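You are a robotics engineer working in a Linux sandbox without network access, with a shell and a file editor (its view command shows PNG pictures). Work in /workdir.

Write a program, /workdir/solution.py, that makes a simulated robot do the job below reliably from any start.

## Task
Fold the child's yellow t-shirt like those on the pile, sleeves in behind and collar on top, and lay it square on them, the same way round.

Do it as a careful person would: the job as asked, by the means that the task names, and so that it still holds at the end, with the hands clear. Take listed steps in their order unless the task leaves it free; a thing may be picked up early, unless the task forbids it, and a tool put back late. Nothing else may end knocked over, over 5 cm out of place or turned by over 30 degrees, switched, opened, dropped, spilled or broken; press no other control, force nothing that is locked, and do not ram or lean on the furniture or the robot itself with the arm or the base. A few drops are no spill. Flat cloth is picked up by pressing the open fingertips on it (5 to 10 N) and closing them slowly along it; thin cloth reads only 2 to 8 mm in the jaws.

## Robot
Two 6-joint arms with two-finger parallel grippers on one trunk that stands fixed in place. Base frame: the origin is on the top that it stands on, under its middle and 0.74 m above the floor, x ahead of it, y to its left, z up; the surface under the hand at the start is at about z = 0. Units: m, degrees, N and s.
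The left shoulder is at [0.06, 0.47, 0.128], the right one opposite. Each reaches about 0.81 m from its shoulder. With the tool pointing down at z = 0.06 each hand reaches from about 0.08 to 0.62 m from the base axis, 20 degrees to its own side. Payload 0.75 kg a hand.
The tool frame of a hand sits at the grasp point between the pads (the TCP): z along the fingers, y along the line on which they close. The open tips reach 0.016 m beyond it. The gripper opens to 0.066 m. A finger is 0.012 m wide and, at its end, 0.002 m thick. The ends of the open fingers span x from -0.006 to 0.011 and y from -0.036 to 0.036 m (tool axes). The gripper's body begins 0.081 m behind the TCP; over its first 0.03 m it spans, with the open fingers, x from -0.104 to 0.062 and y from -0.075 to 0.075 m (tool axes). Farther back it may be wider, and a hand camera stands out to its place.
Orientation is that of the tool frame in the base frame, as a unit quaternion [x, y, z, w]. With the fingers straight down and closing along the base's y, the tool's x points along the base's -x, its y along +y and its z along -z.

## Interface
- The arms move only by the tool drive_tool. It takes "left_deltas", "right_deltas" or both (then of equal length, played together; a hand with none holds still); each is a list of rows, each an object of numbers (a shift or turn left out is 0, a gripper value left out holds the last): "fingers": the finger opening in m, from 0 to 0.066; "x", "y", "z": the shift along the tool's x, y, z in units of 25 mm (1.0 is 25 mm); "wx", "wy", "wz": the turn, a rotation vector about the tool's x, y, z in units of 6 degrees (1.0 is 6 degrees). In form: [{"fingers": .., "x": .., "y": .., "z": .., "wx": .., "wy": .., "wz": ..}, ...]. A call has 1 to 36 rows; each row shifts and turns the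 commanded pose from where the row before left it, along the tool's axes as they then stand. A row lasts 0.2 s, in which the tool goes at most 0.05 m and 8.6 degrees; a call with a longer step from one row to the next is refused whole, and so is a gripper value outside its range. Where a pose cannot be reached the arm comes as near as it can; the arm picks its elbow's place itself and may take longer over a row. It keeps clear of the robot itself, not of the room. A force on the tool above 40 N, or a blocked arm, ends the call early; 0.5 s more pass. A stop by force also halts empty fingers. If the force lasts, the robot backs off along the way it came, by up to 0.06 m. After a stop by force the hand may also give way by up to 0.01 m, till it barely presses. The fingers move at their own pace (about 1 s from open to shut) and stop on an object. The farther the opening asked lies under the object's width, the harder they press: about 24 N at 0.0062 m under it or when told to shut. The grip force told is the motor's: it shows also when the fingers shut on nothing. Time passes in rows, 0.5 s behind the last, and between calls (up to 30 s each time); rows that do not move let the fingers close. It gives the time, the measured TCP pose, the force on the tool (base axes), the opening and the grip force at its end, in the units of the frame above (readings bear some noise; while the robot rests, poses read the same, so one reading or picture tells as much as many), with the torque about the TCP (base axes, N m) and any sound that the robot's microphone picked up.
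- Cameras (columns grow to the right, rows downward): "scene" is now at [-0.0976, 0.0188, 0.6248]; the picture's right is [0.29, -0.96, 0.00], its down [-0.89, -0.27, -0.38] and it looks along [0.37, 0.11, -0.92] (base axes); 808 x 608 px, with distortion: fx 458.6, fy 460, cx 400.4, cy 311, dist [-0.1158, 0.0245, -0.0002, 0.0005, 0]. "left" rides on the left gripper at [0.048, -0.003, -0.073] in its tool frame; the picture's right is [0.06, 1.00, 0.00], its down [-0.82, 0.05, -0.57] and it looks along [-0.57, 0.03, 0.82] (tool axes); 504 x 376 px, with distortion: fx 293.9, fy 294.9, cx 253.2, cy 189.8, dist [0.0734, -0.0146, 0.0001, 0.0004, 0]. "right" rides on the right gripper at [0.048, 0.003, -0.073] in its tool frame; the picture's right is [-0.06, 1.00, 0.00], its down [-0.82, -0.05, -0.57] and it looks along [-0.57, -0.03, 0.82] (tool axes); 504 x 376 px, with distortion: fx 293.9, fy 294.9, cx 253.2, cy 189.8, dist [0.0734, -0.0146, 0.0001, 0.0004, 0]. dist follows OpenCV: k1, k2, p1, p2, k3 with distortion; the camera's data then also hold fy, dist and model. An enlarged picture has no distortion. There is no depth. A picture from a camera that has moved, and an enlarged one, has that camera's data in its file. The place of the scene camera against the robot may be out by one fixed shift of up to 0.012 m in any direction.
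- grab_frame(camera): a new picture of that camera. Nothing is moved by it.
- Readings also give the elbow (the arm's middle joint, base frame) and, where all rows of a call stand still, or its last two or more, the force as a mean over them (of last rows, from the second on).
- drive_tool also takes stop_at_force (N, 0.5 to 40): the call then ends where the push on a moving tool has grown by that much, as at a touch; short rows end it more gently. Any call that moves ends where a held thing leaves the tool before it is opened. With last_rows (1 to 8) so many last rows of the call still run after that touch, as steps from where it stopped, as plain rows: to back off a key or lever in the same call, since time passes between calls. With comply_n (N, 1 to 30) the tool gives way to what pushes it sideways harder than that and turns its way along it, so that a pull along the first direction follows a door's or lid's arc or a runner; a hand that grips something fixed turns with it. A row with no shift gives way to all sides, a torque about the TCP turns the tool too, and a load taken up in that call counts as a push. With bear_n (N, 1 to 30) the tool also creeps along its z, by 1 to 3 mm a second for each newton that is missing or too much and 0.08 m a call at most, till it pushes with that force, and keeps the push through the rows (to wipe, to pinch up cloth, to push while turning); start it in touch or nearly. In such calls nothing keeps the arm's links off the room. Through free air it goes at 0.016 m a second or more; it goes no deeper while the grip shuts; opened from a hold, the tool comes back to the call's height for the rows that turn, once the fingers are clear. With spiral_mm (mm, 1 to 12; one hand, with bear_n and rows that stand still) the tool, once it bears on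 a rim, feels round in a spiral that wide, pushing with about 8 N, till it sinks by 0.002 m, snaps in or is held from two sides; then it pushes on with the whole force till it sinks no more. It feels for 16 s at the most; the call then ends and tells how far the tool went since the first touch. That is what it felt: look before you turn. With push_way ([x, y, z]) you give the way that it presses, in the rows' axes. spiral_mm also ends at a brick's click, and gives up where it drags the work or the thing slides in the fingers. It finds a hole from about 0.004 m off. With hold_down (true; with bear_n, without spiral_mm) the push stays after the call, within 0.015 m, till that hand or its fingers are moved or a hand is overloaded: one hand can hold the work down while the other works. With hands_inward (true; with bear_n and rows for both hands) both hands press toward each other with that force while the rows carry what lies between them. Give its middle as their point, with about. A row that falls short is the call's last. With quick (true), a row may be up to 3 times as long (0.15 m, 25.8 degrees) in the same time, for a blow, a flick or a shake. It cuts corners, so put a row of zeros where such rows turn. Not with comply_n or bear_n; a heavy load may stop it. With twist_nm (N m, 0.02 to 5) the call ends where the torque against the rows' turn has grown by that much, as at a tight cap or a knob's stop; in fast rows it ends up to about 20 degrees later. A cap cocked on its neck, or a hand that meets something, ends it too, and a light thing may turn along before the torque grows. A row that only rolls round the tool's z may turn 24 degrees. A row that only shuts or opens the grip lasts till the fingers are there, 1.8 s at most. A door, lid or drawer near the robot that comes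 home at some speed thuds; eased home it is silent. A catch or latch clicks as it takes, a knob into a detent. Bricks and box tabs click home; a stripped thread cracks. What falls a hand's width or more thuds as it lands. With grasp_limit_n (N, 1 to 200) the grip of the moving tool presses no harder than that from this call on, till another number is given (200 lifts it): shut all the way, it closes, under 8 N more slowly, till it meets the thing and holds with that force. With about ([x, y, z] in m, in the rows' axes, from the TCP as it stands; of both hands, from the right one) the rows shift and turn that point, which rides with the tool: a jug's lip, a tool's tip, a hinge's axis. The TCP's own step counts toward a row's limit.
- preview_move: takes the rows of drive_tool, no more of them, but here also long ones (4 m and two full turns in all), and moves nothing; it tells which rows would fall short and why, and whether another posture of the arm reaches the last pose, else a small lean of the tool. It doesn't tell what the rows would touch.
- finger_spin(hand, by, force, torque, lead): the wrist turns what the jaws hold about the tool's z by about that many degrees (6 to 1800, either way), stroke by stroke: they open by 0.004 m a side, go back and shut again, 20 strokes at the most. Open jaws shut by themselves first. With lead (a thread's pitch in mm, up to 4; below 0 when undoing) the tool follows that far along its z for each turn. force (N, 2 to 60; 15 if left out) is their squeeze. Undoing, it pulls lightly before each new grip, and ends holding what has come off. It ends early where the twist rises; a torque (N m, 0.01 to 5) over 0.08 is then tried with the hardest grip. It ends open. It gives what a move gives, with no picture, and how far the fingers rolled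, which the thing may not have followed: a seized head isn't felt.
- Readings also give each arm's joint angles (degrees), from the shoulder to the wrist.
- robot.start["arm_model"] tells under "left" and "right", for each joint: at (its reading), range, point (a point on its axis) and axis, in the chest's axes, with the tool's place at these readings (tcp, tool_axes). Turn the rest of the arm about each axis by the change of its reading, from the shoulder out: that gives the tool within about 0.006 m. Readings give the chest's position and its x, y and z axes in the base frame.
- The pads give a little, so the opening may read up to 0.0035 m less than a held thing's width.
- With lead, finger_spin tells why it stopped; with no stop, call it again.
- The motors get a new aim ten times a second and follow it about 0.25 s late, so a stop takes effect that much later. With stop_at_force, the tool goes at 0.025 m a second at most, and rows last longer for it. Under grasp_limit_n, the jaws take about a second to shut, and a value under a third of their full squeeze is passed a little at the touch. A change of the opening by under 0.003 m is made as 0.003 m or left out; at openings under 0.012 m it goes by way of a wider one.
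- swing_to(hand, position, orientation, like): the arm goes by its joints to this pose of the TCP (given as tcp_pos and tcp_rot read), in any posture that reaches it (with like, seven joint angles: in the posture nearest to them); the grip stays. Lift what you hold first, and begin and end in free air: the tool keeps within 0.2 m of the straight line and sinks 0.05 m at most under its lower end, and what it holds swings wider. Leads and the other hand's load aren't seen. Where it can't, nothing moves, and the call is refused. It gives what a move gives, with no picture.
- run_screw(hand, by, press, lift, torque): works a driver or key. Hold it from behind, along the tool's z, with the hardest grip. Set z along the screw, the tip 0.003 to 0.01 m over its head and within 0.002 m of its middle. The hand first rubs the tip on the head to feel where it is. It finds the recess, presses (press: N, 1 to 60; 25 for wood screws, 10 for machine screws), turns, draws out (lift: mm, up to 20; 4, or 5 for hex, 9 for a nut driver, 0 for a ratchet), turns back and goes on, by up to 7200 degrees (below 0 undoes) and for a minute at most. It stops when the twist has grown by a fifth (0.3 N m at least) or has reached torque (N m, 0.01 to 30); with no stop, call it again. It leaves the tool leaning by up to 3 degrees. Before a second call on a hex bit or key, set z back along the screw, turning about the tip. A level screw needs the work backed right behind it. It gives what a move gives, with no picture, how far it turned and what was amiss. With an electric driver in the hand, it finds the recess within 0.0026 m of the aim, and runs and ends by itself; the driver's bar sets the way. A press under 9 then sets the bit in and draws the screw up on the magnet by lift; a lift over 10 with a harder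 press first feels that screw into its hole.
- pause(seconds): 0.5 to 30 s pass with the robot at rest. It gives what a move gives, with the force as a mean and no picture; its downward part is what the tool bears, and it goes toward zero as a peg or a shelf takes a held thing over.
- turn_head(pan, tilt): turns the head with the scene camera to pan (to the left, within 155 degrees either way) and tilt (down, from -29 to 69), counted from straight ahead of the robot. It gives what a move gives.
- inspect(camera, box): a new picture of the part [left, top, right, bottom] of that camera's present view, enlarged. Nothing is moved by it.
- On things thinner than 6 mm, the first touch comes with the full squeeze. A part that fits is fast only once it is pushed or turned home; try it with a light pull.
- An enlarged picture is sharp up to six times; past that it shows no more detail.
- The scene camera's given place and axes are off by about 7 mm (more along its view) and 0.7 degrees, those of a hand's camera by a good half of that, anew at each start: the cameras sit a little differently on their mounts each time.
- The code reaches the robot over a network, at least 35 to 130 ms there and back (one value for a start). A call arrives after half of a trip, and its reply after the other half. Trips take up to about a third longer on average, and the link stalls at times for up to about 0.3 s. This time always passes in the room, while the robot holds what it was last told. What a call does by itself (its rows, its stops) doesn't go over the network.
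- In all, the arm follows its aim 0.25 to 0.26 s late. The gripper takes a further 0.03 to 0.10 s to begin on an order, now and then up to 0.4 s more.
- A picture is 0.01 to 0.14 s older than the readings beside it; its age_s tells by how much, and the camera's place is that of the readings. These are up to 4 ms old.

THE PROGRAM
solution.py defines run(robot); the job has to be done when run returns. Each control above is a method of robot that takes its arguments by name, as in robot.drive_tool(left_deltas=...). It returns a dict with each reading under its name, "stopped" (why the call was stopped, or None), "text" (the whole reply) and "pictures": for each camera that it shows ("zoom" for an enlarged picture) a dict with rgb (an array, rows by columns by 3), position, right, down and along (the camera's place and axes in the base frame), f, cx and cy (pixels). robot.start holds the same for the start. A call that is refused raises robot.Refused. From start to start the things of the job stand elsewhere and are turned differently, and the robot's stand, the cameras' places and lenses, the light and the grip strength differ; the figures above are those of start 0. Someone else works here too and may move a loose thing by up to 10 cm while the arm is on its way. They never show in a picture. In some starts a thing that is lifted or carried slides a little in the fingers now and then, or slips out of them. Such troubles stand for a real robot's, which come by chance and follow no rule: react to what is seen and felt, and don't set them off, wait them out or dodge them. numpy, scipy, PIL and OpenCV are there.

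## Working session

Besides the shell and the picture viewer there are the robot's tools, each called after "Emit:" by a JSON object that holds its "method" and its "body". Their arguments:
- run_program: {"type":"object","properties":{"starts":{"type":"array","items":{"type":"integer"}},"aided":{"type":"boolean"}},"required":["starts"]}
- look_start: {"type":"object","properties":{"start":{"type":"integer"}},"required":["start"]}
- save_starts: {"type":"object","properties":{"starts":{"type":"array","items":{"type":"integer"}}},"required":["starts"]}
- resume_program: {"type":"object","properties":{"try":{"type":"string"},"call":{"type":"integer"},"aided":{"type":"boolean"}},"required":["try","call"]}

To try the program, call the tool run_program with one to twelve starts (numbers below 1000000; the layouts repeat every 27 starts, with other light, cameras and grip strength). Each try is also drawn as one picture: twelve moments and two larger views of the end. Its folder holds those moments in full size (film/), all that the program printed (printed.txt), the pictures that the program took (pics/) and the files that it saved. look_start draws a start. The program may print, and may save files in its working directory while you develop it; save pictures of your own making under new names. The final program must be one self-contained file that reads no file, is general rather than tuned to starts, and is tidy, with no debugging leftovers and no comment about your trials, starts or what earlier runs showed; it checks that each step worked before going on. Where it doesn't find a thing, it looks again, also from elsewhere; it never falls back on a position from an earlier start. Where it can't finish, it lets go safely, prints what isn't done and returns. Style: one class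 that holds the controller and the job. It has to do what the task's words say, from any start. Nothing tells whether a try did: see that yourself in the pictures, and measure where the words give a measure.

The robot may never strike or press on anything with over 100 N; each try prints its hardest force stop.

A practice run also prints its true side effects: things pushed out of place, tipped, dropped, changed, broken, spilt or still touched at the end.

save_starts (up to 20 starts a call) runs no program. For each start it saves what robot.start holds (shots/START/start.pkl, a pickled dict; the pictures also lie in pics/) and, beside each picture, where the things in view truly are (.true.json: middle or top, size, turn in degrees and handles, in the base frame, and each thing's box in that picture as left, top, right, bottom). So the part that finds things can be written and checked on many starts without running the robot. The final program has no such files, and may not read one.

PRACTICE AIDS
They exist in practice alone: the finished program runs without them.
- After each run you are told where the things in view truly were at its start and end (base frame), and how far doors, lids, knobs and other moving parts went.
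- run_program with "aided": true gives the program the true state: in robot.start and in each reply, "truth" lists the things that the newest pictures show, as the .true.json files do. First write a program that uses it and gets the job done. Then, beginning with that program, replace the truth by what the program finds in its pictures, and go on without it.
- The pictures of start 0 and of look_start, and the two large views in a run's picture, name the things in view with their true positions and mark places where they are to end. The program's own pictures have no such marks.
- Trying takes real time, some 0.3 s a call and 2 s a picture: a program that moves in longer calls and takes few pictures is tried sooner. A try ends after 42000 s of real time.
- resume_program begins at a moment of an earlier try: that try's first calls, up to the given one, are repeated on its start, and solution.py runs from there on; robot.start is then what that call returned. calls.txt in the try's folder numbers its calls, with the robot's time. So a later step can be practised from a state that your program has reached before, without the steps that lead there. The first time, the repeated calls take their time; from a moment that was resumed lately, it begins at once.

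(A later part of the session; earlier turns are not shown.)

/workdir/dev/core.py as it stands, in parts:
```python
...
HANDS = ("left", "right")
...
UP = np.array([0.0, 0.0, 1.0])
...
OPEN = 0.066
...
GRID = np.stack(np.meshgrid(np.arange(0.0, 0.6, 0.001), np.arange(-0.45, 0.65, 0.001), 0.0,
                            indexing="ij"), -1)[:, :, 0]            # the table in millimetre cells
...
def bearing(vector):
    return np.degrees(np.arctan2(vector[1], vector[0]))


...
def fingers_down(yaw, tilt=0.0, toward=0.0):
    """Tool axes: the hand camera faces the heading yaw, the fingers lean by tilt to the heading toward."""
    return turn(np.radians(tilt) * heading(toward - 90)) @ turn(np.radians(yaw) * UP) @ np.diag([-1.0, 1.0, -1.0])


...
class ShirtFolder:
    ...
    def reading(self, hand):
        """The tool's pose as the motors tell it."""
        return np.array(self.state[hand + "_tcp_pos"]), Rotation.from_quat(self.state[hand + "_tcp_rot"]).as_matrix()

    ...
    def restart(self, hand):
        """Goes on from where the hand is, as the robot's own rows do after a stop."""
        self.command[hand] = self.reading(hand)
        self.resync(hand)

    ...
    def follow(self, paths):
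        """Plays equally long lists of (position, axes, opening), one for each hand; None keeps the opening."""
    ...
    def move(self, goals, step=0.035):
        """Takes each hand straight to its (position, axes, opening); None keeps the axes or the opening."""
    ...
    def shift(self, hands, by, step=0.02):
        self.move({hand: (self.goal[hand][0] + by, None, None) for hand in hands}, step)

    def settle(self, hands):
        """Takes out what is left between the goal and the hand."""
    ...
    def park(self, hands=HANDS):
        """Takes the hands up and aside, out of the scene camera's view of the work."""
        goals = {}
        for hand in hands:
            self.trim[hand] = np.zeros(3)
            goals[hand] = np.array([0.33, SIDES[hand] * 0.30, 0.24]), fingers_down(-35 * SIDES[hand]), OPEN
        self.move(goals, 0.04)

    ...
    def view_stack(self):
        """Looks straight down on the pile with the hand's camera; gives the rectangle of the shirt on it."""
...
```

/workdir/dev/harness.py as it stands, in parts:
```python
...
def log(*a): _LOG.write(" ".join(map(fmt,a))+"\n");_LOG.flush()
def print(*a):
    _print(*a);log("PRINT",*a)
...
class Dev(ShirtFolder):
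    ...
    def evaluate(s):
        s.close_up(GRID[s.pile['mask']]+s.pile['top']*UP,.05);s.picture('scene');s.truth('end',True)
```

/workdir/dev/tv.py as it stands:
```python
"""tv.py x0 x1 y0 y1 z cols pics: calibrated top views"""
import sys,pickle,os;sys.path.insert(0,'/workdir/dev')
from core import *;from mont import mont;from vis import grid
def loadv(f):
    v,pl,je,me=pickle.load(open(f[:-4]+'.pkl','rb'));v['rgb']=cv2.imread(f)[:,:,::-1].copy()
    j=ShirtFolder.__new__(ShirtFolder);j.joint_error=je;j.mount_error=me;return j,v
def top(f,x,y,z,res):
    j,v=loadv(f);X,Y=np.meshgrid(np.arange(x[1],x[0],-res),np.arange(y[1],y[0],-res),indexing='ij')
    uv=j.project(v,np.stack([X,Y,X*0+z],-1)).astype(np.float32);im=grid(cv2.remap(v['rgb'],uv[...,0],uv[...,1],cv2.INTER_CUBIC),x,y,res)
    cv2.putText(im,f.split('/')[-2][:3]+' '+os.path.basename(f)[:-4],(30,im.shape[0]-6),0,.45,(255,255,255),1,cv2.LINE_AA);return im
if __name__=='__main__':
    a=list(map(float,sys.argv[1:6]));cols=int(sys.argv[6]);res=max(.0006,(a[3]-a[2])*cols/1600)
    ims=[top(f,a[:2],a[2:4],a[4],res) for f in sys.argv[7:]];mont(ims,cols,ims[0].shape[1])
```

```bash
cd /workdir && sed -n 470,900p dev/core.py
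```

```text
        centre, sample, filled = points.mean(0), points[::37], mask.astype(np.float32)

        def symmetry(angle):
            across = heading(angle + 90)
            mirrored = sample - 2 * np.outer((sample - centre) @ across, across)
            return map_coordinates(filled, ((mirrored - GRID[0, 0]) * 1000).T[:2], order=1).mean()

        angle = max(np.arange(0, 180, 3.0), key=symmetry)
        angle = max(angle + np.arange(-3, 3, 0.2), key=symmetry)
        require(len(points) > 30000 and symmetry(angle) > 0.9, "the shirt is not seen lying spread out")
        along, across = heading(angle), heading(angle + 90)
        sleeve = points[np.argmax(np.abs((points - centre) @ across))]
        return along * np.sign((centre - sleeve) @ along)

    # ---------------------------------------------------------------- seeing the pile

    def tints(self, view):
        """The picture's colours relative to the bare table's, scaled to full brightness."""
        rgb = cv2.GaussianBlur(view["rgb"], (0, 0), 1.0).astype(np.float32) + 4
        table = self.from_above(view, rgb, 0.0)[::4, ::4][GRID[::4, ::4, 0] < 0.4]
        table = table[table.min(1) > 0.6 * table.max(1) + 10]
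        require(len(table) > 0, "the table is not in sight")
        rgb = rgb / np.median(table / table.mean(1, keepdims=True), 0)
        return rgb / rgb.max(2, keepdims=True)

    def coloured(self, view):
        """The mask of what is neither grey nor the yellow shirt with its print."""
        shirt = grown(binary_fill_holes(patches(self.yellow(view["rgb"]))[0]), 3)
        if shirt.mean() < 0.004:
            shirt[:] = False
        return (self.tints(view).min(2) < 0.79) & (view["rgb"].max(2) > 45) & ~shirt

    def find_pile(self, view, top):
        """The rectangle of the folded shirts; their collar end is the one with the dark seams."""
        cells = self.footprint(view, binary_fill_holes(self.coloured(view)), RIM * top)
        for mask in patches(grown(shrunk(cells, 5), 5)):
            _, sides, angle = cv2.minAreaRect(GRID[mask][:, :2].astype(np.float32))
            if 0.11 < min(sides) and max(sides) < 0.26 and mask.sum() * 1e-6 > 0.75 * sides[0] * sides[1]:
                inner, tints = shrunk(mask, 12), self.from_above(view, self.tints(view), RIM * top)
                tint = np.median(tints[inner], 0)
                plain = inner & ~grown(inner & (np.linalg.norm(tints - tint, axis=2) > 0.2), 5)
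                light = cv2.GaussianBlur(self.from_above(view, view["rgb"].max(2), RIM * top), (0, 0), 1.5)
                seams = cv2.morphologyEx(light, cv2.MORPH_BLACKHAT, np.ones((15, 15)))[plain].astype(float) ** 2
                way = GRID[plain].mean(0) - np.average(GRID[plain], 0, seams + 1e-3)
                along = max((heading(angle + 90 * quarter) for quarter in range(4)), key=way.dot)
                require(way @ along > 0.012, "it does not show which way round the pile lies")
                return dict(self.rectangle(mask, along), top=top, tint=tint)
        raise RuntimeError("the pile of folded shirts is not in sight")

    def sight_pile(self, top):
        """Finds the pile in the overview; gives it with an enlarged picture of it."""
        points = GRID[self.find_pile(self.overview, top)["mask"]]
        require(self.in_view(points), "the pile of folded shirts is not wholly in sight")
        view = self.close_up(points)
        return self.find_pile(view, top), view

    def pile_moved(self):
        """Whether the pile's colour shows beside the place where it was measured."""
        view, pile = self.picture("scene"), self.pile
        alike = np.linalg.norm(self.tints(view) - pile["tint"], axis=2) < 0.12
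        seen = self.footprint(view, self.coloured(view) & alike, RIM * pile["top"])
        return (shrunk(seen, 3) & grown(pile["mask"], 100) & ~grown(pile["mask"], 8)).sum() > 300

    def measure_pile(self):
        """Finds the pile, and its height as that at which the scene and the hand camera see the same pattern."""
        pile, scene = self.search(lambda: self.sight_pile(0.03))
        self.move({"left": (pile["centre"] + [0.0, -0.02, 0.18], fingers_down(0, 20, 180), OPEN)}, 0.04)
        views = scene, self.picture("left")
        self.park(["left"])
        points, tints = GRID[shrunk(pile["mask"], 25)][::5], [self.tints(view) for view in views]

        def likeness(height):
            seen = [np.array([map_coordinates(plane, self.project(view, points + height * UP).T[::-1], order=1)
                              for plane in tint.transpose(2, 0, 1)]) for view, tint in zip(views, tints)]
            return np.corrcoef([(colours - colours.mean(1, keepdims=True)).ravel() for colours in seen])[0, 1]

        top = max(np.arange(0.01, 0.12, 0.001), key=likeness)
        require(likeness(top) > 0.6, "the cameras disagree about the pile")
        return self.find_pile(scene, top)

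    # ---------------------------------------------------------------- calibration

    def outline(self, view):
        """Rays to the shirt's edge in a hand camera's picture, but for where fingers hide it."""
        mask = patches(self.yellow(view["rgb"]))[0]
        if mask.mean() < 0.02:
            return np.zeros((0, 3))
        value = view["rgb"].max(2)
        hidden = grown(value < 0.55 * np.median(value[mask]), 5)
        hidden[:4] = hidden[-4:] = hidden[:, :4] = hidden[:, -4:] = True
        contours = cv2.findContours(mask.astype(np.uint8), cv2.RETR_EXTERNAL, cv2.CHAIN_APPROX_NONE)[0]
        edge = max(contours, key=len)[::6]
        rays = np.c_[cv2.undistortPoints(edge.astype(float), view["lens"], view["dist"])[:, 0], np.ones(len(edge))]
        steep = rays @ view["given"][1][2] < -0.4 * np.linalg.norm(rays, axis=1)
        return rays[steep & ~hidden[edge[:, 0, 1], edge[:, 0, 0]]]

    def fit_errors(self, scene, views):
        """Fits joint and camera errors that make all pictures agree on the shirt's edge; gives the misfit left."""
        mask = shrunk(grown(patches(self.yellow(scene["rgb"]))[0], 2), 2).astype(np.uint8)
        distance = cv2.distanceTransform(1 - mask, cv2.DIST_L2, 5) - cv2.distanceTransform(mask, cv2.DIST_L2, 5)
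        pixel_size = 1.15 * scene["given"][0][2] / scene["lens"][0, 0]
        distance = cv2.GaussianBlur(distance, (0, 0), 1.5).astype(float) * pixel_size
        outlines = [self.outline(view) for view in views]
        # The expected size of each error: an arm's joints, then its camera's turn and shift; last the scene camera.
        arm = np.r_[np.radians([1.5, 1.0, 0.01, 1.0, 3.0, 1.5, 2.0]), np.radians([0.3] * 3), [0.003] * 3]
        spread = np.r_[arm, arm, np.radians([0.5] * 3), [0.008] * 3]

        def misfit(errors):
            parts = np.split(errors * spread, [7, 13, 20, 26])
            self.joint_error = dict(left=parts[0], right=parts[2])
            self.mount_error = dict(left=parts[1], right=parts[3], scene=parts[4])
            points = np.vstack([self.meet(view, rays, FLAT_Z) for view, rays in zip(views, outlines)])
            return map_coordinates(distance, self.project(scene, points).T[::-1], order=1, mode="nearest")

        def cost(errors, reach):
            miss = misfit(errors) / reach
            return np.r_[np.sign(miss) * np.sqrt(np.log1p(miss ** 2)) * reach / 0.006, errors]

        errors = np.zeros(len(spread))
        for reach in (0.02, 0.006, 0.002):
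            errors = least_squares(cost, errors, args=(reach,), max_nfev=12).x
        return np.median(np.abs(misfit(errors)))

    def calibrate(self):
        """Shows the shirt to both hand cameras from several postures, and fits the arms' errors to that."""
        # shift from the shirt's middle (ahead, to the hand's own side, up), yaw, tilt, toward
        postures = [((0.13, 0.11, 0.10), 0, 0, 0), ((-0.03, 0.13, 0.12), 60, 0, 0), ((-0.01, 0.14, 0.15), -90, 0, 0),
                    ((0.13, 0.12, 0.06), -90, 15, -90), ((0.05, 0.06, 0.07), -90, 30, 180),
                    ((-0.06, -0.10, 0.08), -90, 35, -90), ((-0.07, -0.16, 0.05), -90, 40, -90)]
        mask = self.cloth(self.overview, FLAT_Z)
        scene, views = self.close_up(GRID[mask]), []
        for hand, side in SIDES.items():
            for shift, yaw, tilt, toward in postures:
                position = GRID[mask].mean(0) + np.multiply(shift, [1, side, 1])
                self.move({hand: (position, fingers_down(side * yaw, tilt, side * toward), OPEN)}, 0.04)
                views.append(self.picture(hand))
            self.shift([hand], 0.1 * UP, 0.035)
            self.park([hand])
        require((self.cloth(self.picture("scene"), FLAT_Z) & ~grown(mask, 3)).sum() < 300, "the shirt was moved")
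        misfit = self.fit_errors(scene, views)
        for hand in HANDS:
            self.resync(hand)
        require(misfit < 0.002, "the cameras disagree about the shirt")

    def survey(self):
        """Brings shirt and pile into one view, calibrates the arms on the shirt, and measures both."""
        self.park()
        self.state = self.robot.turn_head(pan=HEAD_POSES[0][0], tilt=HEAD_POSES[0][1])
        self.search(lambda: (self.direction_of(self.find_shirt(FLAT_Z)), self.find_pile(self.overview, 0.03)))
        self.calibrate()
        self.along = self.direction_of(self.look(FLAT_Z))
        self.pile = self.measure_pile()

    # ---------------------------------------------------------------- folding the sides in

    def crease(self, mask, along, out):
        """How far along out a side's crease belongs, so that the collar lies in the middle of the pile's width."""
        points = GRID[mask]
        collar = points[points @ along < (points @ along).min() + 0.01] @ out
        require(np.ptp(collar) > 0.07, "the collar is not in sight")
        return (collar.min() + collar.max() + self.pile["width"]) / 2 - CREASE_BULGE

    def overhang(self, mask, along, out):
        """How far the cloth reaches beyond where a side's crease belongs."""
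        return (GRID[mask] @ out).max() - self.crease(mask, along, out)

    def carry_sleeve(self, hand, mask, along, out):
        """Pinches the cuff of the sleeve that points in the direction out, and carries it over the shirt's back."""
        yaw, way = bearing(out), heading(bearing(out - 0.27 * along))
        grip = GRID[mask][np.argmax(GRID[mask] @ way)] - 0.008 * way
        end = grip - (2 * (grip @ out - self.crease(mask, along, out)) - SLEEVE_SLACK) * out - 0.005 * along
        self.touch_down({hand: (grip, fingers_down(yaw, 40, yaw))}, 0.03, 5.0, mask, FLAT_Z)
        self.shut([hand])
        # Swinging out toward the hem turns the whole side over with the sleeve; the lean keeps the wrist bent.
        arch = self.arch(grip + 0.008 * UP, end + 0.035 * UP, 0.08, 14, 0.035 * along)
        self.follow({hand: [(point, fingers_down(yaw, 40 + 10 * part, yaw - 20 * SIDES[hand] * part), None)
                            for point, part in arch]})

    def pull_in(self, hand, mask, along, out):
        """Draws the held sleeve on till the side's crease runs straight and where it belongs."""
        for _ in range(3):
            mask = self.cloth(self.close_up(GRID[mask]), STRIP_Z)
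            require(self.overhang(mask, along, out) < 0.04, "the side did not turn over")
            point, way = self.edge(GRID[mask], along, -SIDES[hand], 0.15, 0.9)
            flare = np.clip(way @ out, 0, 0.07)
            wide = np.clip(point @ out - self.crease(mask, along, out) - 0.085 * flare, 0, 0.02)
            if wide < 0.002 and flare < 0.012:
                return
            self.shift([hand], -1.3 * wide * out - 0.17 * flare * along, 0.008)

    def smooth_cuff(self, hand, along, out, height):
        """Lets the sleeve go and strokes its curled cuff out flat, with the fingertips at this height."""
        yaw, cuff = bearing(out), self.goal[hand][0] * LEVEL + 0.01 * along
        self.release([hand], OPEN)
        self.move({hand: (cuff + 0.07 * UP, fingers_down(yaw, 30, yaw - 10 * SIDES[hand]), None)}, 0.02)
        self.move({hand: (cuff + 0.065 * UP + 0.04 * out, None, 0.02)}, 0.02)
        self.move({hand: (cuff + 0.033 * UP + 0.034 * out, None, None)}, 0.015)
        self.move({hand: (cuff + height * UP + 0.016 * out, None, None)}, 0.01)
        self.move({hand: (cuff + height * UP - 0.075 * out, None, None)}, 0.015)
        self.move({hand: (cuff + 0.09 * UP - 0.075 * out, fingers_down(yaw, 15, yaw), None)}, 0.025)
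        self.park([hand])

    def fold_side(self, hand, stroke_height):
        """Folds in the side of the shirt that lies across from this hand."""
        mask = self.look(FLAT_Z)
        along = max((self.edge(GRID[mask], self.along, side, 0.55, 0.92)[1] for side in SIDES.values()),
                    key=self.along.dot)
        out = -SIDES[hand] * np.cross(UP, along)
        if self.overhang(mask, along, out) > 0.025:
            require(self.overhang(mask, along, out) > 0.08, "a sleeve lies crumpled on the shirt's back")
            self.carry_sleeve(hand, mask, along, out)
            self.pull_in(hand, mask, along, out)
            self.smooth_cuff(hand, along, out, stroke_height)
            mask = self.look(STRIP_Z)
        require(self.overhang(mask, along, out) < 0.025, "a side of the shirt still sticks out")

    # ---------------------------------------------------------------- folding in half

    def take_hem(self, strip):
        """Pinches both corners of the hem, spreads them and draws the strip straight, away from the trunk."""
        along, across, yaw, grips = strip["along"], strip["across"], bearing(strip["along"]), {}
        for hand, side in SIDES.items():
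            corner = self.edge(GRID[strip["mask"]], along, side, 0.85, 0.95)[0]
            grip = corner + ((strip["end"] - corner) @ along - HEM_INSET) * along - SIDE_INSET * side * across
            grips[hand] = grip, fingers_down(np.clip(yaw + 90 * side, -HEM_ROLL, HEM_ROLL), 15, yaw - 90 * side)
        require((grips["left"][0] - grips["right"][0]) @ across > 0.09, "the hem does not lie spread out")
        self.touch_down(grips, 0.036, 4.0, strip["mask"], STRIP_Z)
        self.shut(HANDS)
        draw = np.clip(0.11 - strip["collar"][0], 0.01, 0.05) * along + 0.012 * UP
        self.move({hand: (grips[hand][0] + draw + 0.008 * side * across, None, None)
                   for hand, side in SIDES.items()}, 0.015)

    def lay_hem(self, strip):
        """Carries the held hem over to its mirror image in a line square across the middle of the strip."""
        mask = self.cloth(self.close_up(GRID[strip["mask"]], 0.06), STRIP_Z)
        shoulders, waist = self.centre_line(mask, strip["along"], (0.12, 0.26), (0.43, 0.57))
        along = heading(bearing(waist - shoulders))
        across = np.cross(UP, along)
        collar = shoulders + ((GRID[mask] - shoulders) @ along).min() * along
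        middle = collar + (strip["length"] / 2 + FOLD_ALLOWANCE) * along
        apart = (self.goal["left"][0] - self.goal["right"][0]) @ across
        paths = {}
        for hand, side in SIDES.items():
            start, axes = self.goal[hand]
            end = middle - ((start - middle) @ along) * along + (side * apart / 2 + HEM_OFFSET) * across + 0.04 * UP
            paths[hand] = [(point, axes, None) for point, _ in self.arch(start, end, 0.14, 20)]
        self.follow(paths)
        self.tip_hem_over(along)

    def tip_hem_over(self, along):
        """Lets go while moving on, so that the hem's end, which stands up in the jaws, cannot fall backward."""
        self.release(HANDS, 0.014)
        self.follow({hand: [(position - part * (0.055 * along + 0.004 * UP), axes, 0.014 + 0.028 * part)
                            for part in (0.14, 0.28, 0.44, 0.62, 0.8, 1.0)]
                     for hand, (position, axes) in self.goal.items()})
        self.shift(HANDS, 0.07 * UP)
        self.park()

    def fold_in_half(self):
        longest = self.pile["length"] + 0.04
        strip = self.measure_folded(self.look(STRIP_Z))
        if strip["length"] > longest:
            self.take_hem(strip)
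            self.lay_hem(strip)
        require(self.measure_folded(self.look(PACKET_Z))["length"] < longest, "the hem has not come over")

    # ---------------------------------------------------------------- laying it on the pile

    @staticmethod
    def laying_path(collar, yaw, roll, length):
        """The hand's poses from holding the packet hanging over this place to having it laid out from there."""
        # Leaning the fingers keeps the elbow off the wall; the wrist allows more of it toward the left.
        lean = np.interp(yaw, (0, 35), (37, 44))
        return [(collar + (length - 0.055) * np.sin(angle) ** 1.3 * heading(yaw)
                 + (0.02 + (length - 0.04) * np.cos(angle)) * UP, fingers_down(yaw + roll, tilt, yaw + 180))
                for angle, tilt in np.linspace((0, lean), (np.pi / 2, 50), 13)]

    def take_packet(self, packet):
        """Scoops the folded shirt up by the middle of its fold, till it hangs collar down."""
        along, yaw = packet["along"], bearing(packet["along"])
        axes, lean = fingers_down(yaw - 90, SCOOP_TILT, yaw + 180), np.radians(SCOOP_TILT)
        grip = packet["end"] + (0.004 - SCOOP_OPENING / 2 * np.cos(lean)) * along
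        grip -= 0.003 * axes[:, 0]                      # the fingertips are not centred on the tool's axis
        self.touch_down({"left": (grip, axes)}, SCOOP_OPENING, 3.0, packet["mask"], PACKET_Z)
        start, sink = self.goal["left"][0], -SCOOP_OPENING / 2 * np.sin(lean) * UP - 0.006 * along
        self.follow({"left": [(start + sink * part, axes, SCOOP_OPENING * (1 - part))
                              for part in (0.25, 0.5, 0.72, 1.0)]})
        self.shut(["left"])
        self.follow({"left": [(grip + (0.01 + 0.21 * np.sin(angle)) * UP - (0.096 - 0.09 * np.cos(angle)) * along,
                               fingers_down(yaw - 90, SCOOP_TILT * (1 - angle / np.pi * 2), yaw + 180), None)
                              for angle in np.linspace(0, np.pi / 2, 11)[1:]]})
        # If it has to go back, it is laid out again rather than lowered in a heap.
        back = self.laying_path(packet["collar"], yaw, -90, packet["length"])
        self.trail["left"] = back[::-1] + [(back[0][0] + 0.05 * UP, back[0][1]), self.goal["left"]]

    def clear_of_base(self, offset):
        """The least offset along the pile, from this one on, at which the collar keeps clear of the arm's base."""
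        base = self.chain("left", self.joints("left"))[2][0, 0] * LEVEL - self.pile["collar"]
        beside = max(abs(base @ self.pile["across"]) - 0.06, 0.0)
        if beside > BASE_RADIUS:
            return offset
        return np.clip(base @ self.pile["along"] + np.sqrt(BASE_RADIUS ** 2 - beside ** 2), offset, 0.015)

    def landing(self):
        """Where on the pile the collar is set down."""
        return self.pile["collar"] + self.clear_of_base(-DRAG) * self.pile["along"]

    def bring_over_pile(self, length):
        """Turns the hanging shirt's chest to the pile's collar end and holds it there, wherever the pile now is."""
        lookout = np.array([0.25, 0.07, self.pile["top"] + length + 0.02])
        for _ in range(3):
            self.move({"left": (lookout, fingers_down(0), None)}, 0.03)
            self.pile = self.search(lambda: self.sight_pile(self.pile["top"]))[0]
            yaw = bearing(self.pile["along"])
            self.move({"left": (lookout + [0.02, 0.08, 0], fingers_down(min(yaw + 90, 80)), None)}, 0.03)
            axes = self.laying_path(self.landing(), yaw, 90, length)[0][1]
            self.move({"left": (self.landing() + lookout[2] * UP, axes, None)}, 0.025)
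            if not self.pile_moved():
                return
        raise RuntimeError("the pile keeps moving")

    def draw_into_place(self, along):
        """Draws the laid shirt on by its fold till it lies over the middle of the pile."""
        top = self.pile["top"]
        middle = self.pile["centre"] + (0.004 + self.clear_of_base(0.0)) * along
        for _ in range(4):
            mask = self.cloth(self.close_up(GRID[self.pile["mask"]] + top * UP, 0.06), top + 0.006, top + 0.018)
            require(mask.sum() > 8000, "the shirt is not seen on the pile")
            short = (middle - GRID[mask].mean(0)) @ along
            if short < 0.003:
                return
            self.shift(["left"], min(short, 0.025) * along, 0.008)

    def lay_packet(self, length):
        """Sets the collar end down, lowers the rest away from it, draws the shirt into place and lets go."""
        yaw, top = bearing(self.pile["along"]) - LAYING_SKEW, self.pile["top"]
        along = heading(yaw)
        self.follow({"left": [(*pose, None) for pose in self.laying_path(self.landing() + top * UP, yaw, 90, length)]})
        self.draw_into_place(along)
        self.release(["left"], 0.03)
        self.along, self.stacked = along, True
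        clear = self.goal["left"][0] + 0.035 * along + 0.015 * UP
        self.move({"left": (clear, fingers_down(yaw + 90, 42, yaw + 180), None)}, 0.012)
        self.move({"left": (clear + 0.1 * UP, fingers_down(yaw + 90), None)}, 0.03)
        self.park(["left"])

    def view_stack(self):
        """Looks straight down on the pile with the hand's camera; gives the rectangle of the shirt on it."""
        yaw = bearing(self.pile["along"])
        above = self.pile["centre"] - 0.015 * heading(yaw) + (self.pile["top"] + 0.24) * UP
        self.move({"left": (above, fingers_down(yaw, 20, yaw + 180), OPEN)}, 0.04)
        mask = self.cloth(self.picture("left"), self.pile["top"] + PACKET_Z)
        self.park(["left"])
        require(mask.sum() > 8000, "the shirt is not seen on the pile")
        return self.measure_folded(mask)

    def size_gap(self, folded):
        """By how much the folded shirt differs from the pile in length and in width."""
        return np.abs([folded[extent] - self.pile[extent] - ROUNDING for extent in ("length", "width")])

    @staticmethod
    def collar_offset(folded):
        """How far the collar, whose two ends stand out beyond the shoulders, lies from the middle of the outline."""
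        points = GRID[folded["mask"]] - folded["centre"]
        u, v = points @ folded["along"], points @ folded["across"]
        first = v[np.argmin(u)]
        opposite = (first - v) * np.copysign(1, first) > 0.05
        return abs(first + v[opposite][np.argmin(u[opposite])]) / 2

    def misplacement(self):
        """How far the laid shirt's edges and heading are from the pile's, as a part of what is allowed."""
        offset = np.abs([(self.laid["centre"] - self.pile["centre"]) @ self.pile[way] for way in ("along", "across")])
        twist = np.degrees(np.arccos(min(self.laid["along"] @ self.pile["along"], 1.0)))
        return max((offset + self.size_gap(self.laid) / 2).max() / EDGE_TOLERANCE, twist / TWIST_TOLERANCE)

    def stack(self):
        """Lays the packet on the pile. Once let go it stays there, since scooping it up would shove the pile."""
        if not self.stacked:
            packet = self.measure_folded(self.look(PACKET_Z))
            require(self.size_gap(packet).max() < 0.035, "the shirt no longer lies folded")
            self.take_packet(packet)
            self.bring_over_pile(packet["length"])
            self.lay_packet(packet["length"])
        require(not self.pile_moved(), "the pile was moved")
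        self.laid = self.view_stack()

    # ---------------------------------------------------------------- the job

    def check_neatness(self):
        require(self.size_gap(self.laid).max() < EDGE_TOLERANCE, "its size differs from that of the other shirts")
        require(self.laid["jut"] < JUT_TOLERANCE, "some of its cloth sticks out")
        require(self.collar_offset(self.laid) < COLLAR_TOLERANCE, "its halves are out of line, the collar off centre")
        require(self.misplacement() < 1, "its edges are not in line with those of the other shirts")

    def attempt(self, step):
        """Does a step of the job, backing out and looking anew when it goes wrong."""
        for tries_left in (2, 1, 0):
            try:
                return step()
            except self.troubles:
                self.back_out()
                if not tries_left:
                    raise

    def run(self):
        steps = [("finding the shirt and the pile", self.survey),
                 ("folding the left side in", lambda: self.fold_side("right", 0.018)),
                 ("folding the right side in", lambda: self.fold_side("left", 0.021)),
                 ("folding the shirt in half", self.fold_in_half),
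                 ("laying it square on the pile", self.stack)]
        for index, (_, step) in enumerate(steps):
            try:
                self.attempt(step)
            except self.troubles as trouble:
                print(f"Stopped: {trouble}. Not done: {', '.join(name for name, _ in steps[index:])}.")
                return
        try:
            self.check_neatness()
            print("The shirt lies folded on the pile.")
        except self.troubles as trouble:
            print(f"The shirt lies on the pile, but is not folded neatly: {trouble}.")


def run(robot):
    ShirtFolder(robot).run()
```

```bash
cd /workdir/dev && cat h21.py; echo ------; cat h22.py; echo -----; cat mk.py; echo ----; cat ba.py; echo; echo ----; cat un.py; ls /workdir | head -50
```

```text
H,ST,REACH=.016,.04,.04
class X(Dev):
    def stroke(s):
        r=s.laid;yaw=bearing(s.pile['along']);c=r['collar']+ST*r['along']+(s.pile['top']+H)*UP;ax=fingers_down(yaw,30,yaw+180)
        for side in(1,-1):
            s.move({'left':(c+.06*UP,ax,0.02)},.04);s.settle(['left']);s.move({'left':(c,ax,None)},.015)
            s.move({'left':(c+side*.005*r['across'],ax,OPEN)},.001)
            s.move({'left':(c+side*REACH*r['across'],ax,None)},.008)
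            s.close_up(GRID[s.pile['mask']]+s.pile['top']*UP,.05)
            s.shift(['left'],.06*UP)
def run(robot):
    s=X(robot);s.state=robot.start;log('stroke')
    for h in HANDS: s.restart(h)
    s.state=s.robot.swing_to(hand='left',position=(s.reading('left')[0]+.02*UP).tolist(),orientation=s.state['left_tcp_rot']);s.restart('left');s.park(['left'])
    s.laid=s.view_stack()
    try: s.stroke();s.laid=s.view_stack()
    except RuntimeError as e: print(e)
    s.evaluate()
------
import os
N=int(os.getcwd().split('start')[-1].split('_')[0])
BY={730:.018,732:.018,739:-.013,748:-.013}.get(N,0)
H,ST=.016,.04
class X(Dev):
    def stroke(s):
        r=s.laid;yaw=bearing(s.pile['along']);c=r['collar']+ST*r['along']+(s.pile['top']+H)*UP-.7*BY*r['across'];ax=fingers_down(yaw,30,yaw+180)
        s.move({'left':(c+.06*UP,ax,0.02)},.04);s.settle(['left']);s.move({'left':(c,ax,None)},.015)
        s.follow({'left':[(c+BY*p*r['across'],ax,.02+(OPEN-.02)*p) for p in np.linspace(0,1,8)[1:]]})
        s.shift(['left'],.06*UP)
def run(robot):
    s=X(robot);s.state=robot.start;log('stroke')
    for h in HANDS: s.restart(h)
    s.state=s.robot.swing_to(hand='left',position=(s.reading('left')[0]+.02*UP).tolist(),orientation=s.state['left_tcp_rot']);s.restart('left');s.park(['left'])
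    s.laid=s.view_stack()
    try: s.stroke();s.laid=s.view_stack()
    except RuntimeError as e: print(e)
    s.evaluate()
-----
"""mk.py experiment.py [checkpoint run_start ...]"""
import sys,base64,zlib,pickle
class Refused(Exception): pass
d='/workdir/dev/';st='None'
if len(sys.argv)>2:
    S={}
    for r in sys.argv[3:]:
        b=open(f'/workdir/runs/{r.replace("_","_start")}/ck_{sys.argv[2]}.pkl','rb').read();o=pickle.loads(b);o.pop('troubles',0);b=pickle.dumps(o);S[r.split('_')[1]]=base64.b64encode(zlib.compress(b)).decode()
        print('resume',r,'call',pickle.loads(b)['ncall'])
    st=repr(S)+"[__import__('os').getcwd().split('start')[-1].split('_')[0]]"
core=open(d+'core.py').read().split('\n\ndef run(robot)')[0]
src=core+f'\nSTATE={st}\n'+open(d+'harness.py').read()+open(d+sys.argv[1]).read()
compile(src,'s','exec');open('/workdir/solution.py','w').write(src)
----
import sys,glob,ast
from tv import *
def truth(d,tag): return [ast.literal_eval(l.split(' ',2)[2]) for l in open(d+'/log.txt') if l.startswith('TRUTH '+tag)]
ims=[]
for run in sys.argv[2:]:
    d=glob.glob(f'/workdir/runs/{run.replace("_","_start")}*')[0];T=[t for t in truth(d,'end') if 'pink' in t['name']][0];A=heading(T['yaw']-90);B=np.cross(UP,A);c=np.array(T['centre'])*LEVEL
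    F=sorted(glob.glob(d+'/p*_[lz].png'));F=F[[i for i,f in enumerate(F) if 'evaluate_l' in f][0]:]
    for f in F:
        if f.endswith('_l.png'):
            j,v=loadv(f);g=(125-np.arange(250))*.001;uv=j.project(v,c+g[:,None,None]*A+g[None,:,None]*B+.057*UP).astype(np.float32)
            a=cv2.remap(np.ascontiguousarray(v['rgb'][:,:,::-1]),uv[...,0],uv[...,1],cv2.INTER_CUBIC);cv2.rectangle(a,(125-81,125-89),(125+81,125+89),(255,0,0))
        else:
            b=cv2.imread(f);h,w=b.shape[:2];a=cv2.resize(b[int(h*.1):int(h*.9),int(w*.2):int(w*.8)],(250,250),interpolation=cv2.INTER_AREA)
        cv2.putText(a,d.split('/')[-1],(4,14),0,.45,(255,255,255),1,cv2.LINE_AA);ims.append(a)
mont(ims,int(sys.argv[1]),250)

----
"""un.py run [what]: montage from the program's own pictures (unaided runs)"""
import sys,glob,json,os;sys.path.insert(0,'/workdir/dev')
from core import *;from mont import mont
run=sys.argv[1];what=sys.argv[2] if sys.argv[2:] else 'over'
D=sorted(glob.glob(f'/workdir/runs/{run}_start*'),key=lambda d:int(d.split('start')[-1]))
def load(f):
    s=json.load(open(f[:-4]+'.json'));rgb=cv2.imread(f)[:,:,::-1].copy()
    lens=np.array([[s["f"],0,s["cx"]],[0,s.get("fy",s["f"]),s["cy"]],[0,0,1]]);ax=Rotation.from_matrix(np.transpose([s["right"],s["down"],s["along"]])).as_matrix()
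    return dict(camera='scene',rgb=rgb,lens=lens,dist=np.array(s.get('dist',np.zeros(5)),float),given=(np.array(s['position']),ax),hinges=None)
j=ShirtFolder.__new__(ShirtFolder);j.mount_error=dict(scene=np.zeros(6));ims=[]
for d in D:
    n=d.split('start')[-1]
    if what=='over':
        f=sorted(glob.glob(d+'/pics/*_left.png'))[-1];v=load(f);m=j.cloth(v,.057)
        (cx,cy),sz,an=cv2.minAreaRect(GRID[m][:,:2].astype(np.float32));an=(an+45)%90-45
        A=heading(an);B=np.cross(UP,A);res=.0007;N=380;g=(N/2-np.arange(N))*res;P=np.array([cx,cy,.057])+g[:,None,None]*A+g[None,:,None]*B
        uv=j.project(v,P).astype(np.float32);im=cv2.remap(np.ascontiguousarray(v['rgb'][:,:,::-1]),uv[...,0],uv[...,1],cv2.INTER_CUBIC)
        cv2.rectangle(im,(int(N/2-.0815/res),int(N/2-.089/res)),(int(N/2+.0815/res),int(N/2+.089/res)),(255,0,0))
        L,W=np.ptp(GRID[m]@A)*1e3,np.ptp(GRID[m]@B)*1e3;t=f"{n} {L:.0f}x{W:.0f} fill {m.sum()/L/W:.2f}";print(t,f'ang {an:.0f}')
    else:
        f=sorted(glob.glob(d+'/pics/*_zoom.png'))[int(what)];im=cv2.resize(cv2.imread(f),(400,300),interpolation=cv2.INTER_AREA);t=n
    cv2.putText(im,t,(4,16),0,.55,(255,255,255),1,cv2.LINE_AA);ims.append(im)
mont(ims,4,ims[0].shape[1],'/workdir/m_un.png')
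__pycache__
c.png
dev
m.png
m_end.png
m_over.png
m_pack.png
m_pic.png
m_strip.png
m_un.png
pics
runs
shots
solution.py
start0
```

```bash
cd /workdir/dev && ls ../runs | tail -20; cat harness.py; python3 ba.py 6 079_730 080_732 081_739 082_748 2>&1 | tail -3; ls ../runs/079*/
```

```text
074_start744
074_start745
074_start746
074_start747
074_start748
074_start749
074_start750
074_start751
074_start752
076_start743
077_start747
078_start50
079_start743
080_start747
081_start50
082_start730
083_start732
084_start739
085_start748
086_start104

import time as _t, pickle as _p, base64 as _b, zlib as _z, sys as _s, traceback as _tb
_LOG=open("log.txt","w");_T0=_t.time();_print=print
def fmt(x):
    if isinstance(x,np.ndarray): return str((x*1e3).round().astype(int))
    if isinstance(x,(float,np.floating)): return f"{x:.4f}"
    if isinstance(x,dict) and 'mask' in x: return ' '.join(f"{k}={fmt(x[k])}" for k in('length','width','jut','collar','end','top') if k in x)+f" ang={bearing(x['along']):.1f}"
    return str(x)
def log(*a): _LOG.write(" ".join(map(fmt,a))+"\n");_LOG.flush()
def print(*a):
    _print(*a);log("PRINT",*a)
def caller(skip):
    f=_s._getframe(2)
    while f.f_code.co_name in skip or f.f_code.co_name.startswith('<'): f=f.f_back
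    return f.f_code.co_name
class Count:
    def __init__(s,r): s._r=r;s.start=r.start;s.n=0;s.Refused=r.Refused;s.last_truth=None
    def __getattr__(s,k):
        f=getattr(s._r,k)
        def g(**a):
            s.n+=1;o=f(**a)
            if o.get('truth') and a.get('camera')=='scene': s.last_truth=o['truth']
            return o
        return g
class Dev(ShirtFolder):
    def __init__(s,robot):
        r=Count(robot);s.npic=0
        if STATE:
            s.__dict__.update(_p.loads(_z.decompress(_b.b64decode(STATE))));r.n=s.ncall;s.robot=r;s.troubles=(RuntimeError,ValueError,r.Refused)
        else: super().__init__(r)
    def checkpoint(s,name):
        s.ncall=s.robot.n;d={k:v for k,v in s.__dict__.items() if k not in('robot','troubles') and not k.isupper()}
        d['state']={k:v for k,v in s.state.items() if k not in('pictures','truth')}
        d['overview']=dict(s.overview,rgb=s.overview['rgb']*0)
        _p.dump(d,open(f'ck_{name}.pkl','wb'));log('== CHECKPOINT',name,'call',s.ncall)
    def drive(s,rows):
        n=caller(('move','follow','shift','drive'))
        try: return super().drive(rows)
        finally:
            o=s.state
            for l in o['text'].split('\n'):
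                if not l.startswith(('left_','right_','time_s','chest','head','left joints','right joints','truth')): log('   >>',l[:200])
            if n not in('calibrate','park','evaluate','view_stack') or o['stopped']:
              for h in rows:
                p,R=s.pose(h)
                log(f"#{s.robot.n} {n[:9]} {h[0]} t{o['time_s']:.0f} r{_t.time()-_T0:.0f}",p,'e',p-s.goal[h][0],'F',o[h+'_ft_force'],'op',str(round(o[h+'_opening']*1e3,1)),o['stopped'] or '')
    def picture(s,camera,box=None):
        n=caller(('close_up','picture','look','search','find_shirt','sight_pile','measure_laid'))
        v=super().picture(camera,box);s.npic+=1;n={'view_stack':'evaluate'}.get(n,n);name=f"p{s.npic:02d}_{n}_{'z' if box else camera[0]}"
        cv2.imwrite(name+'.png',v['rgb'][:,:,::-1])
        _p.dump((dict(v,rgb=None),s.place(v),s.joint_error,s.mount_error),open(name+'.pkl','wb'))
        if n!='calibrate': log('   pic',name)
        return v
    def truth(s,tag,every=False):
        for t in s.robot.last_truth or []:
            if every or 'yellow' in t['name']: log('TRUTH',tag,{k:v for k,v in t.items() if k not in('box','own_corners')})
    def measure_folded(s,z):
        r=super().measure_folded(z);P=GRID[r['mask']];u=(P-r['collar'])@r['along'];v=(P-r['collar'])@r['across']
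        st=np.linspace(.03,r['length']-.015,7)
        log('OVER' if s.stacked else 'FOLDED',r,'L',np.array([v[abs(u-t)<.003].max() for t in st]),'R',np.array([v[abs(u-t)<.003].min() for t in st]));s.truth('f');return r
    def clear_of_base(s,a):
        r=super().clear_of_base(a);log('CLEAR',a,float(r));return r
    def find_pile(s,v,top):
        r=super().find_pile(v,top);log('PILE',r,r['centre']);return r
    def fit_errors(s,*a):
        r=super().fit_errors(*a);log('MISFIT',r);return r
    def back_out(s):
        log('BACKOUT',_tb.format_exc().strip().split('\n')[-1],[f.name for f in _tb.extract_tb(_s.exc_info()[2])]);super().back_out()
    def evaluate(s):
        s.close_up(GRID[s.pile['mask']]+s.pile['top']*UP,.05);s.picture('scene');s.truth('end',True)
    d=glob.glob(f'/workdir/runs/{run.replace("_","_start")}*')[0];T=[t for t in truth(d,'end') if 'pink' in t['name']][0];A=heading(T['yaw']-90);B=np.cross(UP,A);c=np.array(T['centre'])*LEVEL
      ~~~~~~~~~~~~~~~~~~~~~~~~~~~~~~~~~~~~~~~~~~~~~~~~~~~~~~~~^^^
IndexError: list index out of range
calls.txt
film
film.png
log.txt
p01_evaluate_l.pkl
p01_evaluate_l.png
p02_evaluate_l.pkl
p02_evaluate_l.png
p03_evaluate_z.pkl
p03_evaluate_z.png
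p04_evaluate_s.pkl
p04_evaluate_s.png
pics
printed.txt
solution.py
```

```bash
cd /workdir/dev && python3 ba.py 6 079_743 080_747 081_50 082_730 083_732 084_739 085_748 086_104 2>&1 | tail -3; cat h14.py; cat see.sh; cat sh2.py
```

```text
class X(Dev):
    def fold_side(s,hand,h):
        s.checkpoint('open' if hand=='right' else 'one');super().fold_side(hand,h)
    def fold_in_half(s):
        s.checkpoint('two');super().fold_in_half()
    def stack(s):
        s.checkpoint('half');super().stack()
def run(robot):
    import os
    s=X(robot);v=V[int(os.getcwd().split('start')[-1].split('_')[0])//27%len(V)];log(v);globals().update(v);s.run()
    if s.pile: s.evaluate()
V=[dict()]
#!/bin/bash
cd /workdir; python3 dev/q.py $1 | cut -c1-200; python3 dev/rep.py $1 pack; python3 dev/rep.py $1 over
for d in runs/$1_start*; do echo -n "${d##*start}: $(grep ' shut ' $d/log.txt | sed -n 3,4p | awk '{printf "%s/",$NF}') "; done; echo
python3 - <<P
import cv2,numpy as np
a=cv2.imread('m_pack.png');b=cv2.imread('m_over.png');n=330
t=[b[i*n:(i+1)*n,j*n:(j+1)*n] for i in range(b.shape[0]//n) for j in range(4)]
t=[cv2.resize(x,(a.shape[1]//6,)*2,interpolation=cv2.INTER_AREA) for x in t];t+=[t[0]*0]*(-len(t)%6)
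cv2.imwrite('m.png',np.vstack([a]+[np.hstack(t[i:i+6]) for i in range(0,len(t),6)]))
P
from sh import *
R=[]
for run in sys.argv[1:]:
    for d in sorted(glob.glob(f'/workdir/runs/{run}_start*')):
        if 'Stopped' in open(d+'/printed.txt').read(): continue
        v=load(sorted(glob.glob(d+'/pics/*_left.png'))[-1]);m=j.cloth(v,.053);j.along=heading(bearing(v['given'][1][:,1]));r=j.measure_folded(m)
        P=GRID[m]-r['centre'];u,w=P@r['along'],P@r['across'];t=[w[s*w>0][np.argmin(u[s*w>0])] for s in(1,-1)]
        R.append((round(j.collar_offset(r)*1e3),d.split('/')[-1].replace('start','')))
R.sort(key=lambda r:-abs(r[0]));print(len(R),R[:16],np.std([r[0] for r in R]),np.mean([r[0] for r in R]))
```

View /workdir/m.png

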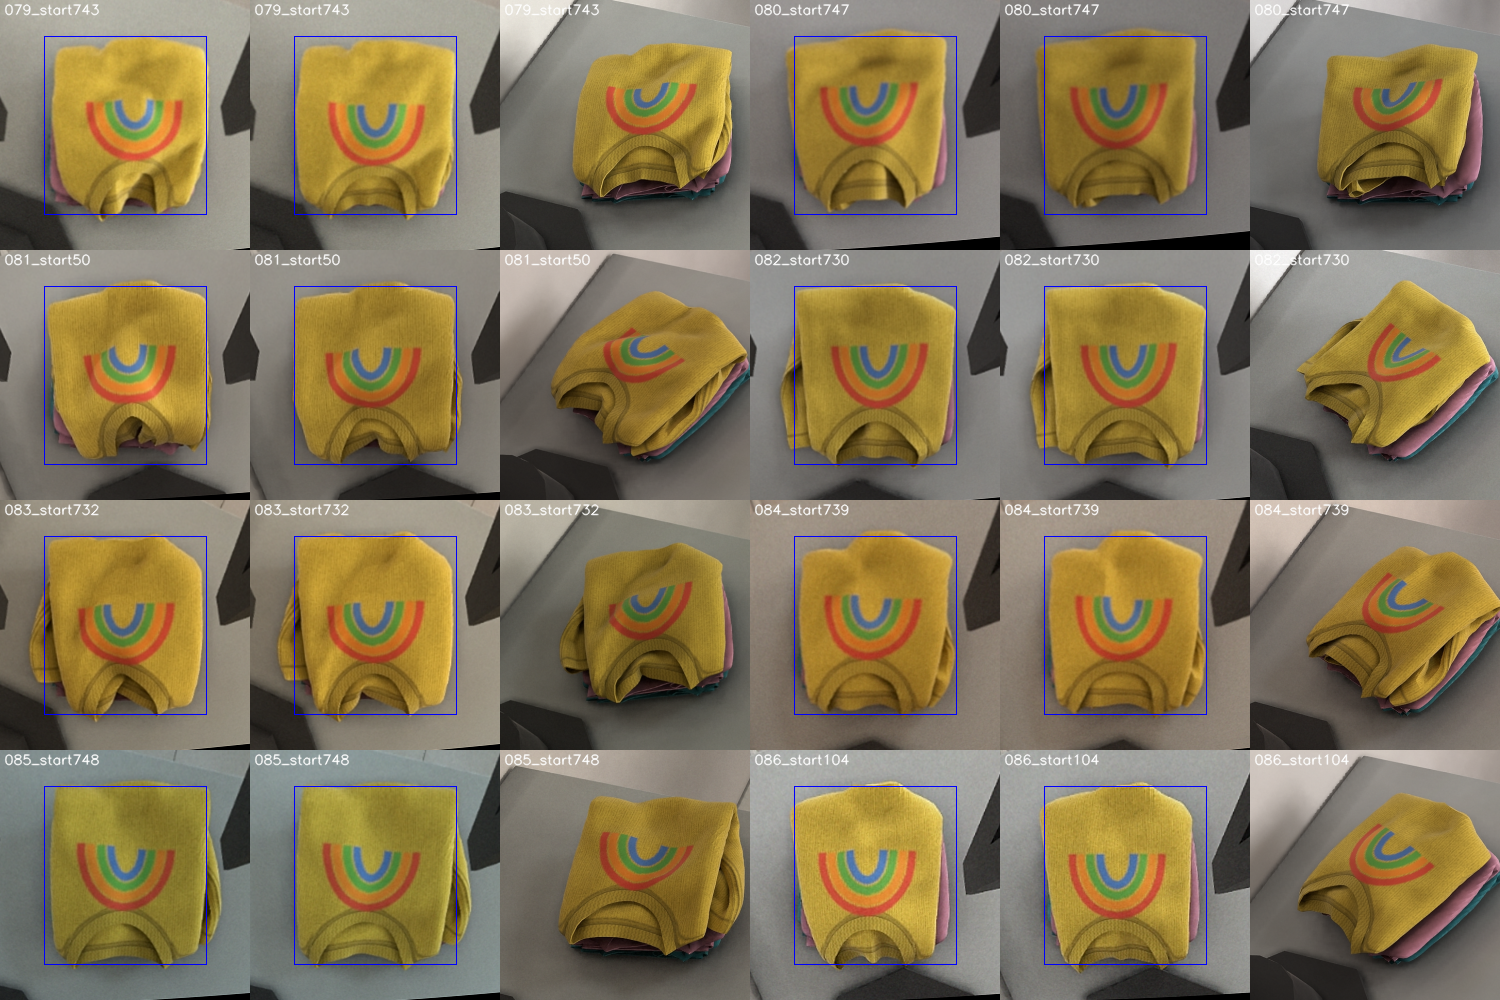

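```bash
cd /workdir/dev && cat > h23.py <<'E'
import os
N=int(os.getcwd().split('start')[-1].split('_')[0])
SG={730:1,732:1,739:-1,748:-1}.get(N,0)
H,ST=.016,.04
class X(Dev):
    def soff(s):
        f=s.laid;P=GRID[f['mask']]-f['centre'];u,v=P@f['along'],P@f['across'];a=v[np.argmin(u)];o=(a-v)*np.copysign(1,a)>.05
        r=(a+v[o][np.argmin(u[o])])/2;log('OFFSET',float(r));return r
    def stroke(s,by,H):
        r=s.laid;yaw=bearing(s.pile['along']);c=r['collar']+ST*r['along']+(s.pile['top']+H)*UP+s.soff()*r['across'];ax=fingers_down(yaw,30,yaw+180)
        s.move({'left':(c+.06*UP,ax,0.02)},.04);s.settle(['left']);s.move({'left':(c,ax,None)},.015)
        s.follow({'left':[(c,ax,.02+(OPEN-.02)*p) for p in np.linspace(0,1,8)[1:]]})
        s.shift(['left'],by*r['across'],.006)
        s.shift(['left'],.06*UP)
def run(robot):
    s=X(robot);s.state=robot.start;log('stroke')
    for h in HANDS: s.restart(h)
    s.state=s.robot.swing_to(hand='left',position=(s.reading('left')[0]+.02*UP).tolist(),orientation=s.state['left_tcp_rot']);s.restart('left');s.park(['left'])
    s.laid=s.view_stack()
    try:
        s.stroke(SG*.02,H);s.laid=s.view_stack()
        s.stroke(SG*.015,.010);s.laid=s.view_stack();s.soff()
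    except RuntimeError as e: print(e)
    s.evaluate()
E
python3 mk.py h23.py end 065_730 065_732 065_739 074_748
```

```text
resume 065_730 call 147
resume 065_732 call 142
resume 065_739 call 146
resume 074_748 call 142
```

Emit:
{"method": "resume_program", "body": {"try": "065_start730", "call": 147, "aided": true}}

```text
start 730: the program ran to its end; ended at 220 s after 23 calls; force stops 0; side effects: none; picture: runs/087_start730/film.png
truly, at the start (base frame, m): yellow t-shirt middle [0.241, 0.02, 0.002], its own corners (two of the hem, then the upper outer ends) [[0.423, 0.155, 0.002], [0.424, -0.114, 0.005], [0.154, -0.189, 0.003], [0.153, 0.229, 0.003]], the middle of its top edge [0.081, 0.02, 0.002], 100% lying open; folded pink t-shirt middle [0.255, 0.354, 0.03], turned 64.0 degrees; folded teal t-shirt middle [0.262, 0.363, 0.01], turned 62.0 degrees
truly, at the end (base frame, m): yellow t-shirt middle [0.269, 0.352, 0.052], its own corners (two of the hem, then the upper outer ends) [[0.156, 0.339, 0.043], [0.235, 0.466, 0.022], [0.249, 0.313, 0.063], [0.278, 0.393, 0.05]], the middle of its top edge [0.187, 0.389, 0.046], 30% lying open; folded pink t-shirt middle [0.255, 0.354, 0.03], turned 64.0 degrees; folded teal t-shirt middle [0.262, 0.362, 0.01], turned 62.0 degrees
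```

Emit:
{"method": "resume_program", "body": {"try": "074_start748", "call": 142, "aided": true}}

```text
start 748: the program ran to its end; ended at 218 s after 24 calls; force stops 0; side effects: none; picture: runs/088_start748/film.png
truly, at the start (base frame, m): yellow t-shirt middle [0.241, 0.02, 0.002], its own corners (two of the hem, then the upper outer ends) [[0.423, 0.155, 0.002], [0.424, -0.114, 0.005], [0.154, -0.189, 0.003], [0.153, 0.229, 0.003]], the middle of its top edge [0.081, 0.02, 0.002], 100% lying open; folded pink t-shirt middle [0.313, 0.337, 0.03], turned 103.0 degrees; folded teal t-shirt middle [0.313, 0.34, 0.01], turned 100.0 degrees
truly, at the end (base frame, m): yellow t-shirt middle [0.325, 0.339, 0.053], its own corners (two of the hem, then the upper outer ends) [[0.269, 0.239, 0.034], [0.227, 0.372, 0.043], [0.321, 0.296, 0.047], [0.303, 0.383, 0.065]], the middle of its top edge [0.235, 0.334, 0.043], 30% lying open; folded pink t-shirt middle [0.313, 0.337, 0.03], turned 102.0 degrees; folded teal t-shirt middle [0.313, 0.34, 0.01], turned 100.0 degrees
```

```bash
cd /workdir/dev && python3 ba.py 4 087_730 088_748; grep -h -E "OFFSET|stroke " ../runs/08[78]*/log.txt | cut -c1-120
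```

```text
OFFSET -0.0177
#153 stroke l t198 r6 [204 374 111] e [ 1 -1  0] F [1.3, -0.4, 3.1] op 19.4 
#154 stroke l t199 r12 [204 375  52] e [1 1 1] F [1.3, -1.7, 3.6] op 19.4 
#155 stroke l t201 r34 [203 376  50] e [ 0  1 -1] F [4.5, -2.6, 0.4] op 65.5 
#156 stroke l t202 r50 [211 392  49] e [-3  1 -2] F [-4.9, 0.5, -0.9] op 65.5 
#157 stroke l t204 r60 [213 392 113] e [0 1 2] F [-1.0, -0.7, -5.1] op 65.8 
OFFSET -0.0161
#161 stroke l t209 r65 [204 373 104] e [ 0 -1 -1] F [0.4, -1.4, 3.3] op 19.9 
#162 stroke l t210 r70 [205 373  46] e [1 0 1] F [0.0, -2.1, 4.6] op 19.9 
#163 stroke l t214 r109 [206 376  45] e [2 2 0] F [1.9, 1.0, 7.0] op 64.3 
#164 stroke l t215 r124 [209 384  45] e [-3 -2  0] F [-1.6, -3.0, 2.6] op 65.5 
#165 stroke l t216 r136 [213 387 107] e [1 1 2] F [-0.9, -0.4, -5.8] op 66.0 
OFFSET -0.0153
OFFSET 0.0168
#148 stroke l t193 r7 [261 331 116] e [2 0 3] F [1.0, -1.5, 2.9] op 20.3 
#150 stroke l t196 r15 [260 331  54] e [1 1 1] F [2.2, -1.2, 4.4] op 20.3 
#151 stroke l t198 r37 [259 331  52] e [ 0  0 -1] F [1.9, -0.2, 0.9] op 65.9 
#152 stroke l t199 r53 [266 313  51] e [ 1  1 -2] F [-6.2, 4.5, -0.1] op 65.9 
#153 stroke l t200 r65 [262 311 110] e [-2  0 -3] F [-1.1, 0.3, -4.5] op 65.9 
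OFFSET 0.0228
#157 stroke l t206 r71 [258 334 108] e [ 1 -1  1] F [0.8, -1.0, 3.3] op 19.9 
#158 stroke l t208 r79 [259 334  50] e [ 2 -1  3] F [1.6, -0.3, 6.5] op 19.9 
#159 stroke l t211 r132 [259 333  48] e [ 2 -2  1] F [-0.9, -0.8, 4.5] op 65.5 
#160 stroke l t212 r147 [264 321  48] e [2 0 1] F [-5.9, 5.5, 1.4] op 65.9 
#161 stroke l t214 r160 [260 319 106] e [-2 -1 -1] F [-0.8, -0.8, -4.6] op 65.9 
OFFSET 0.0237
```

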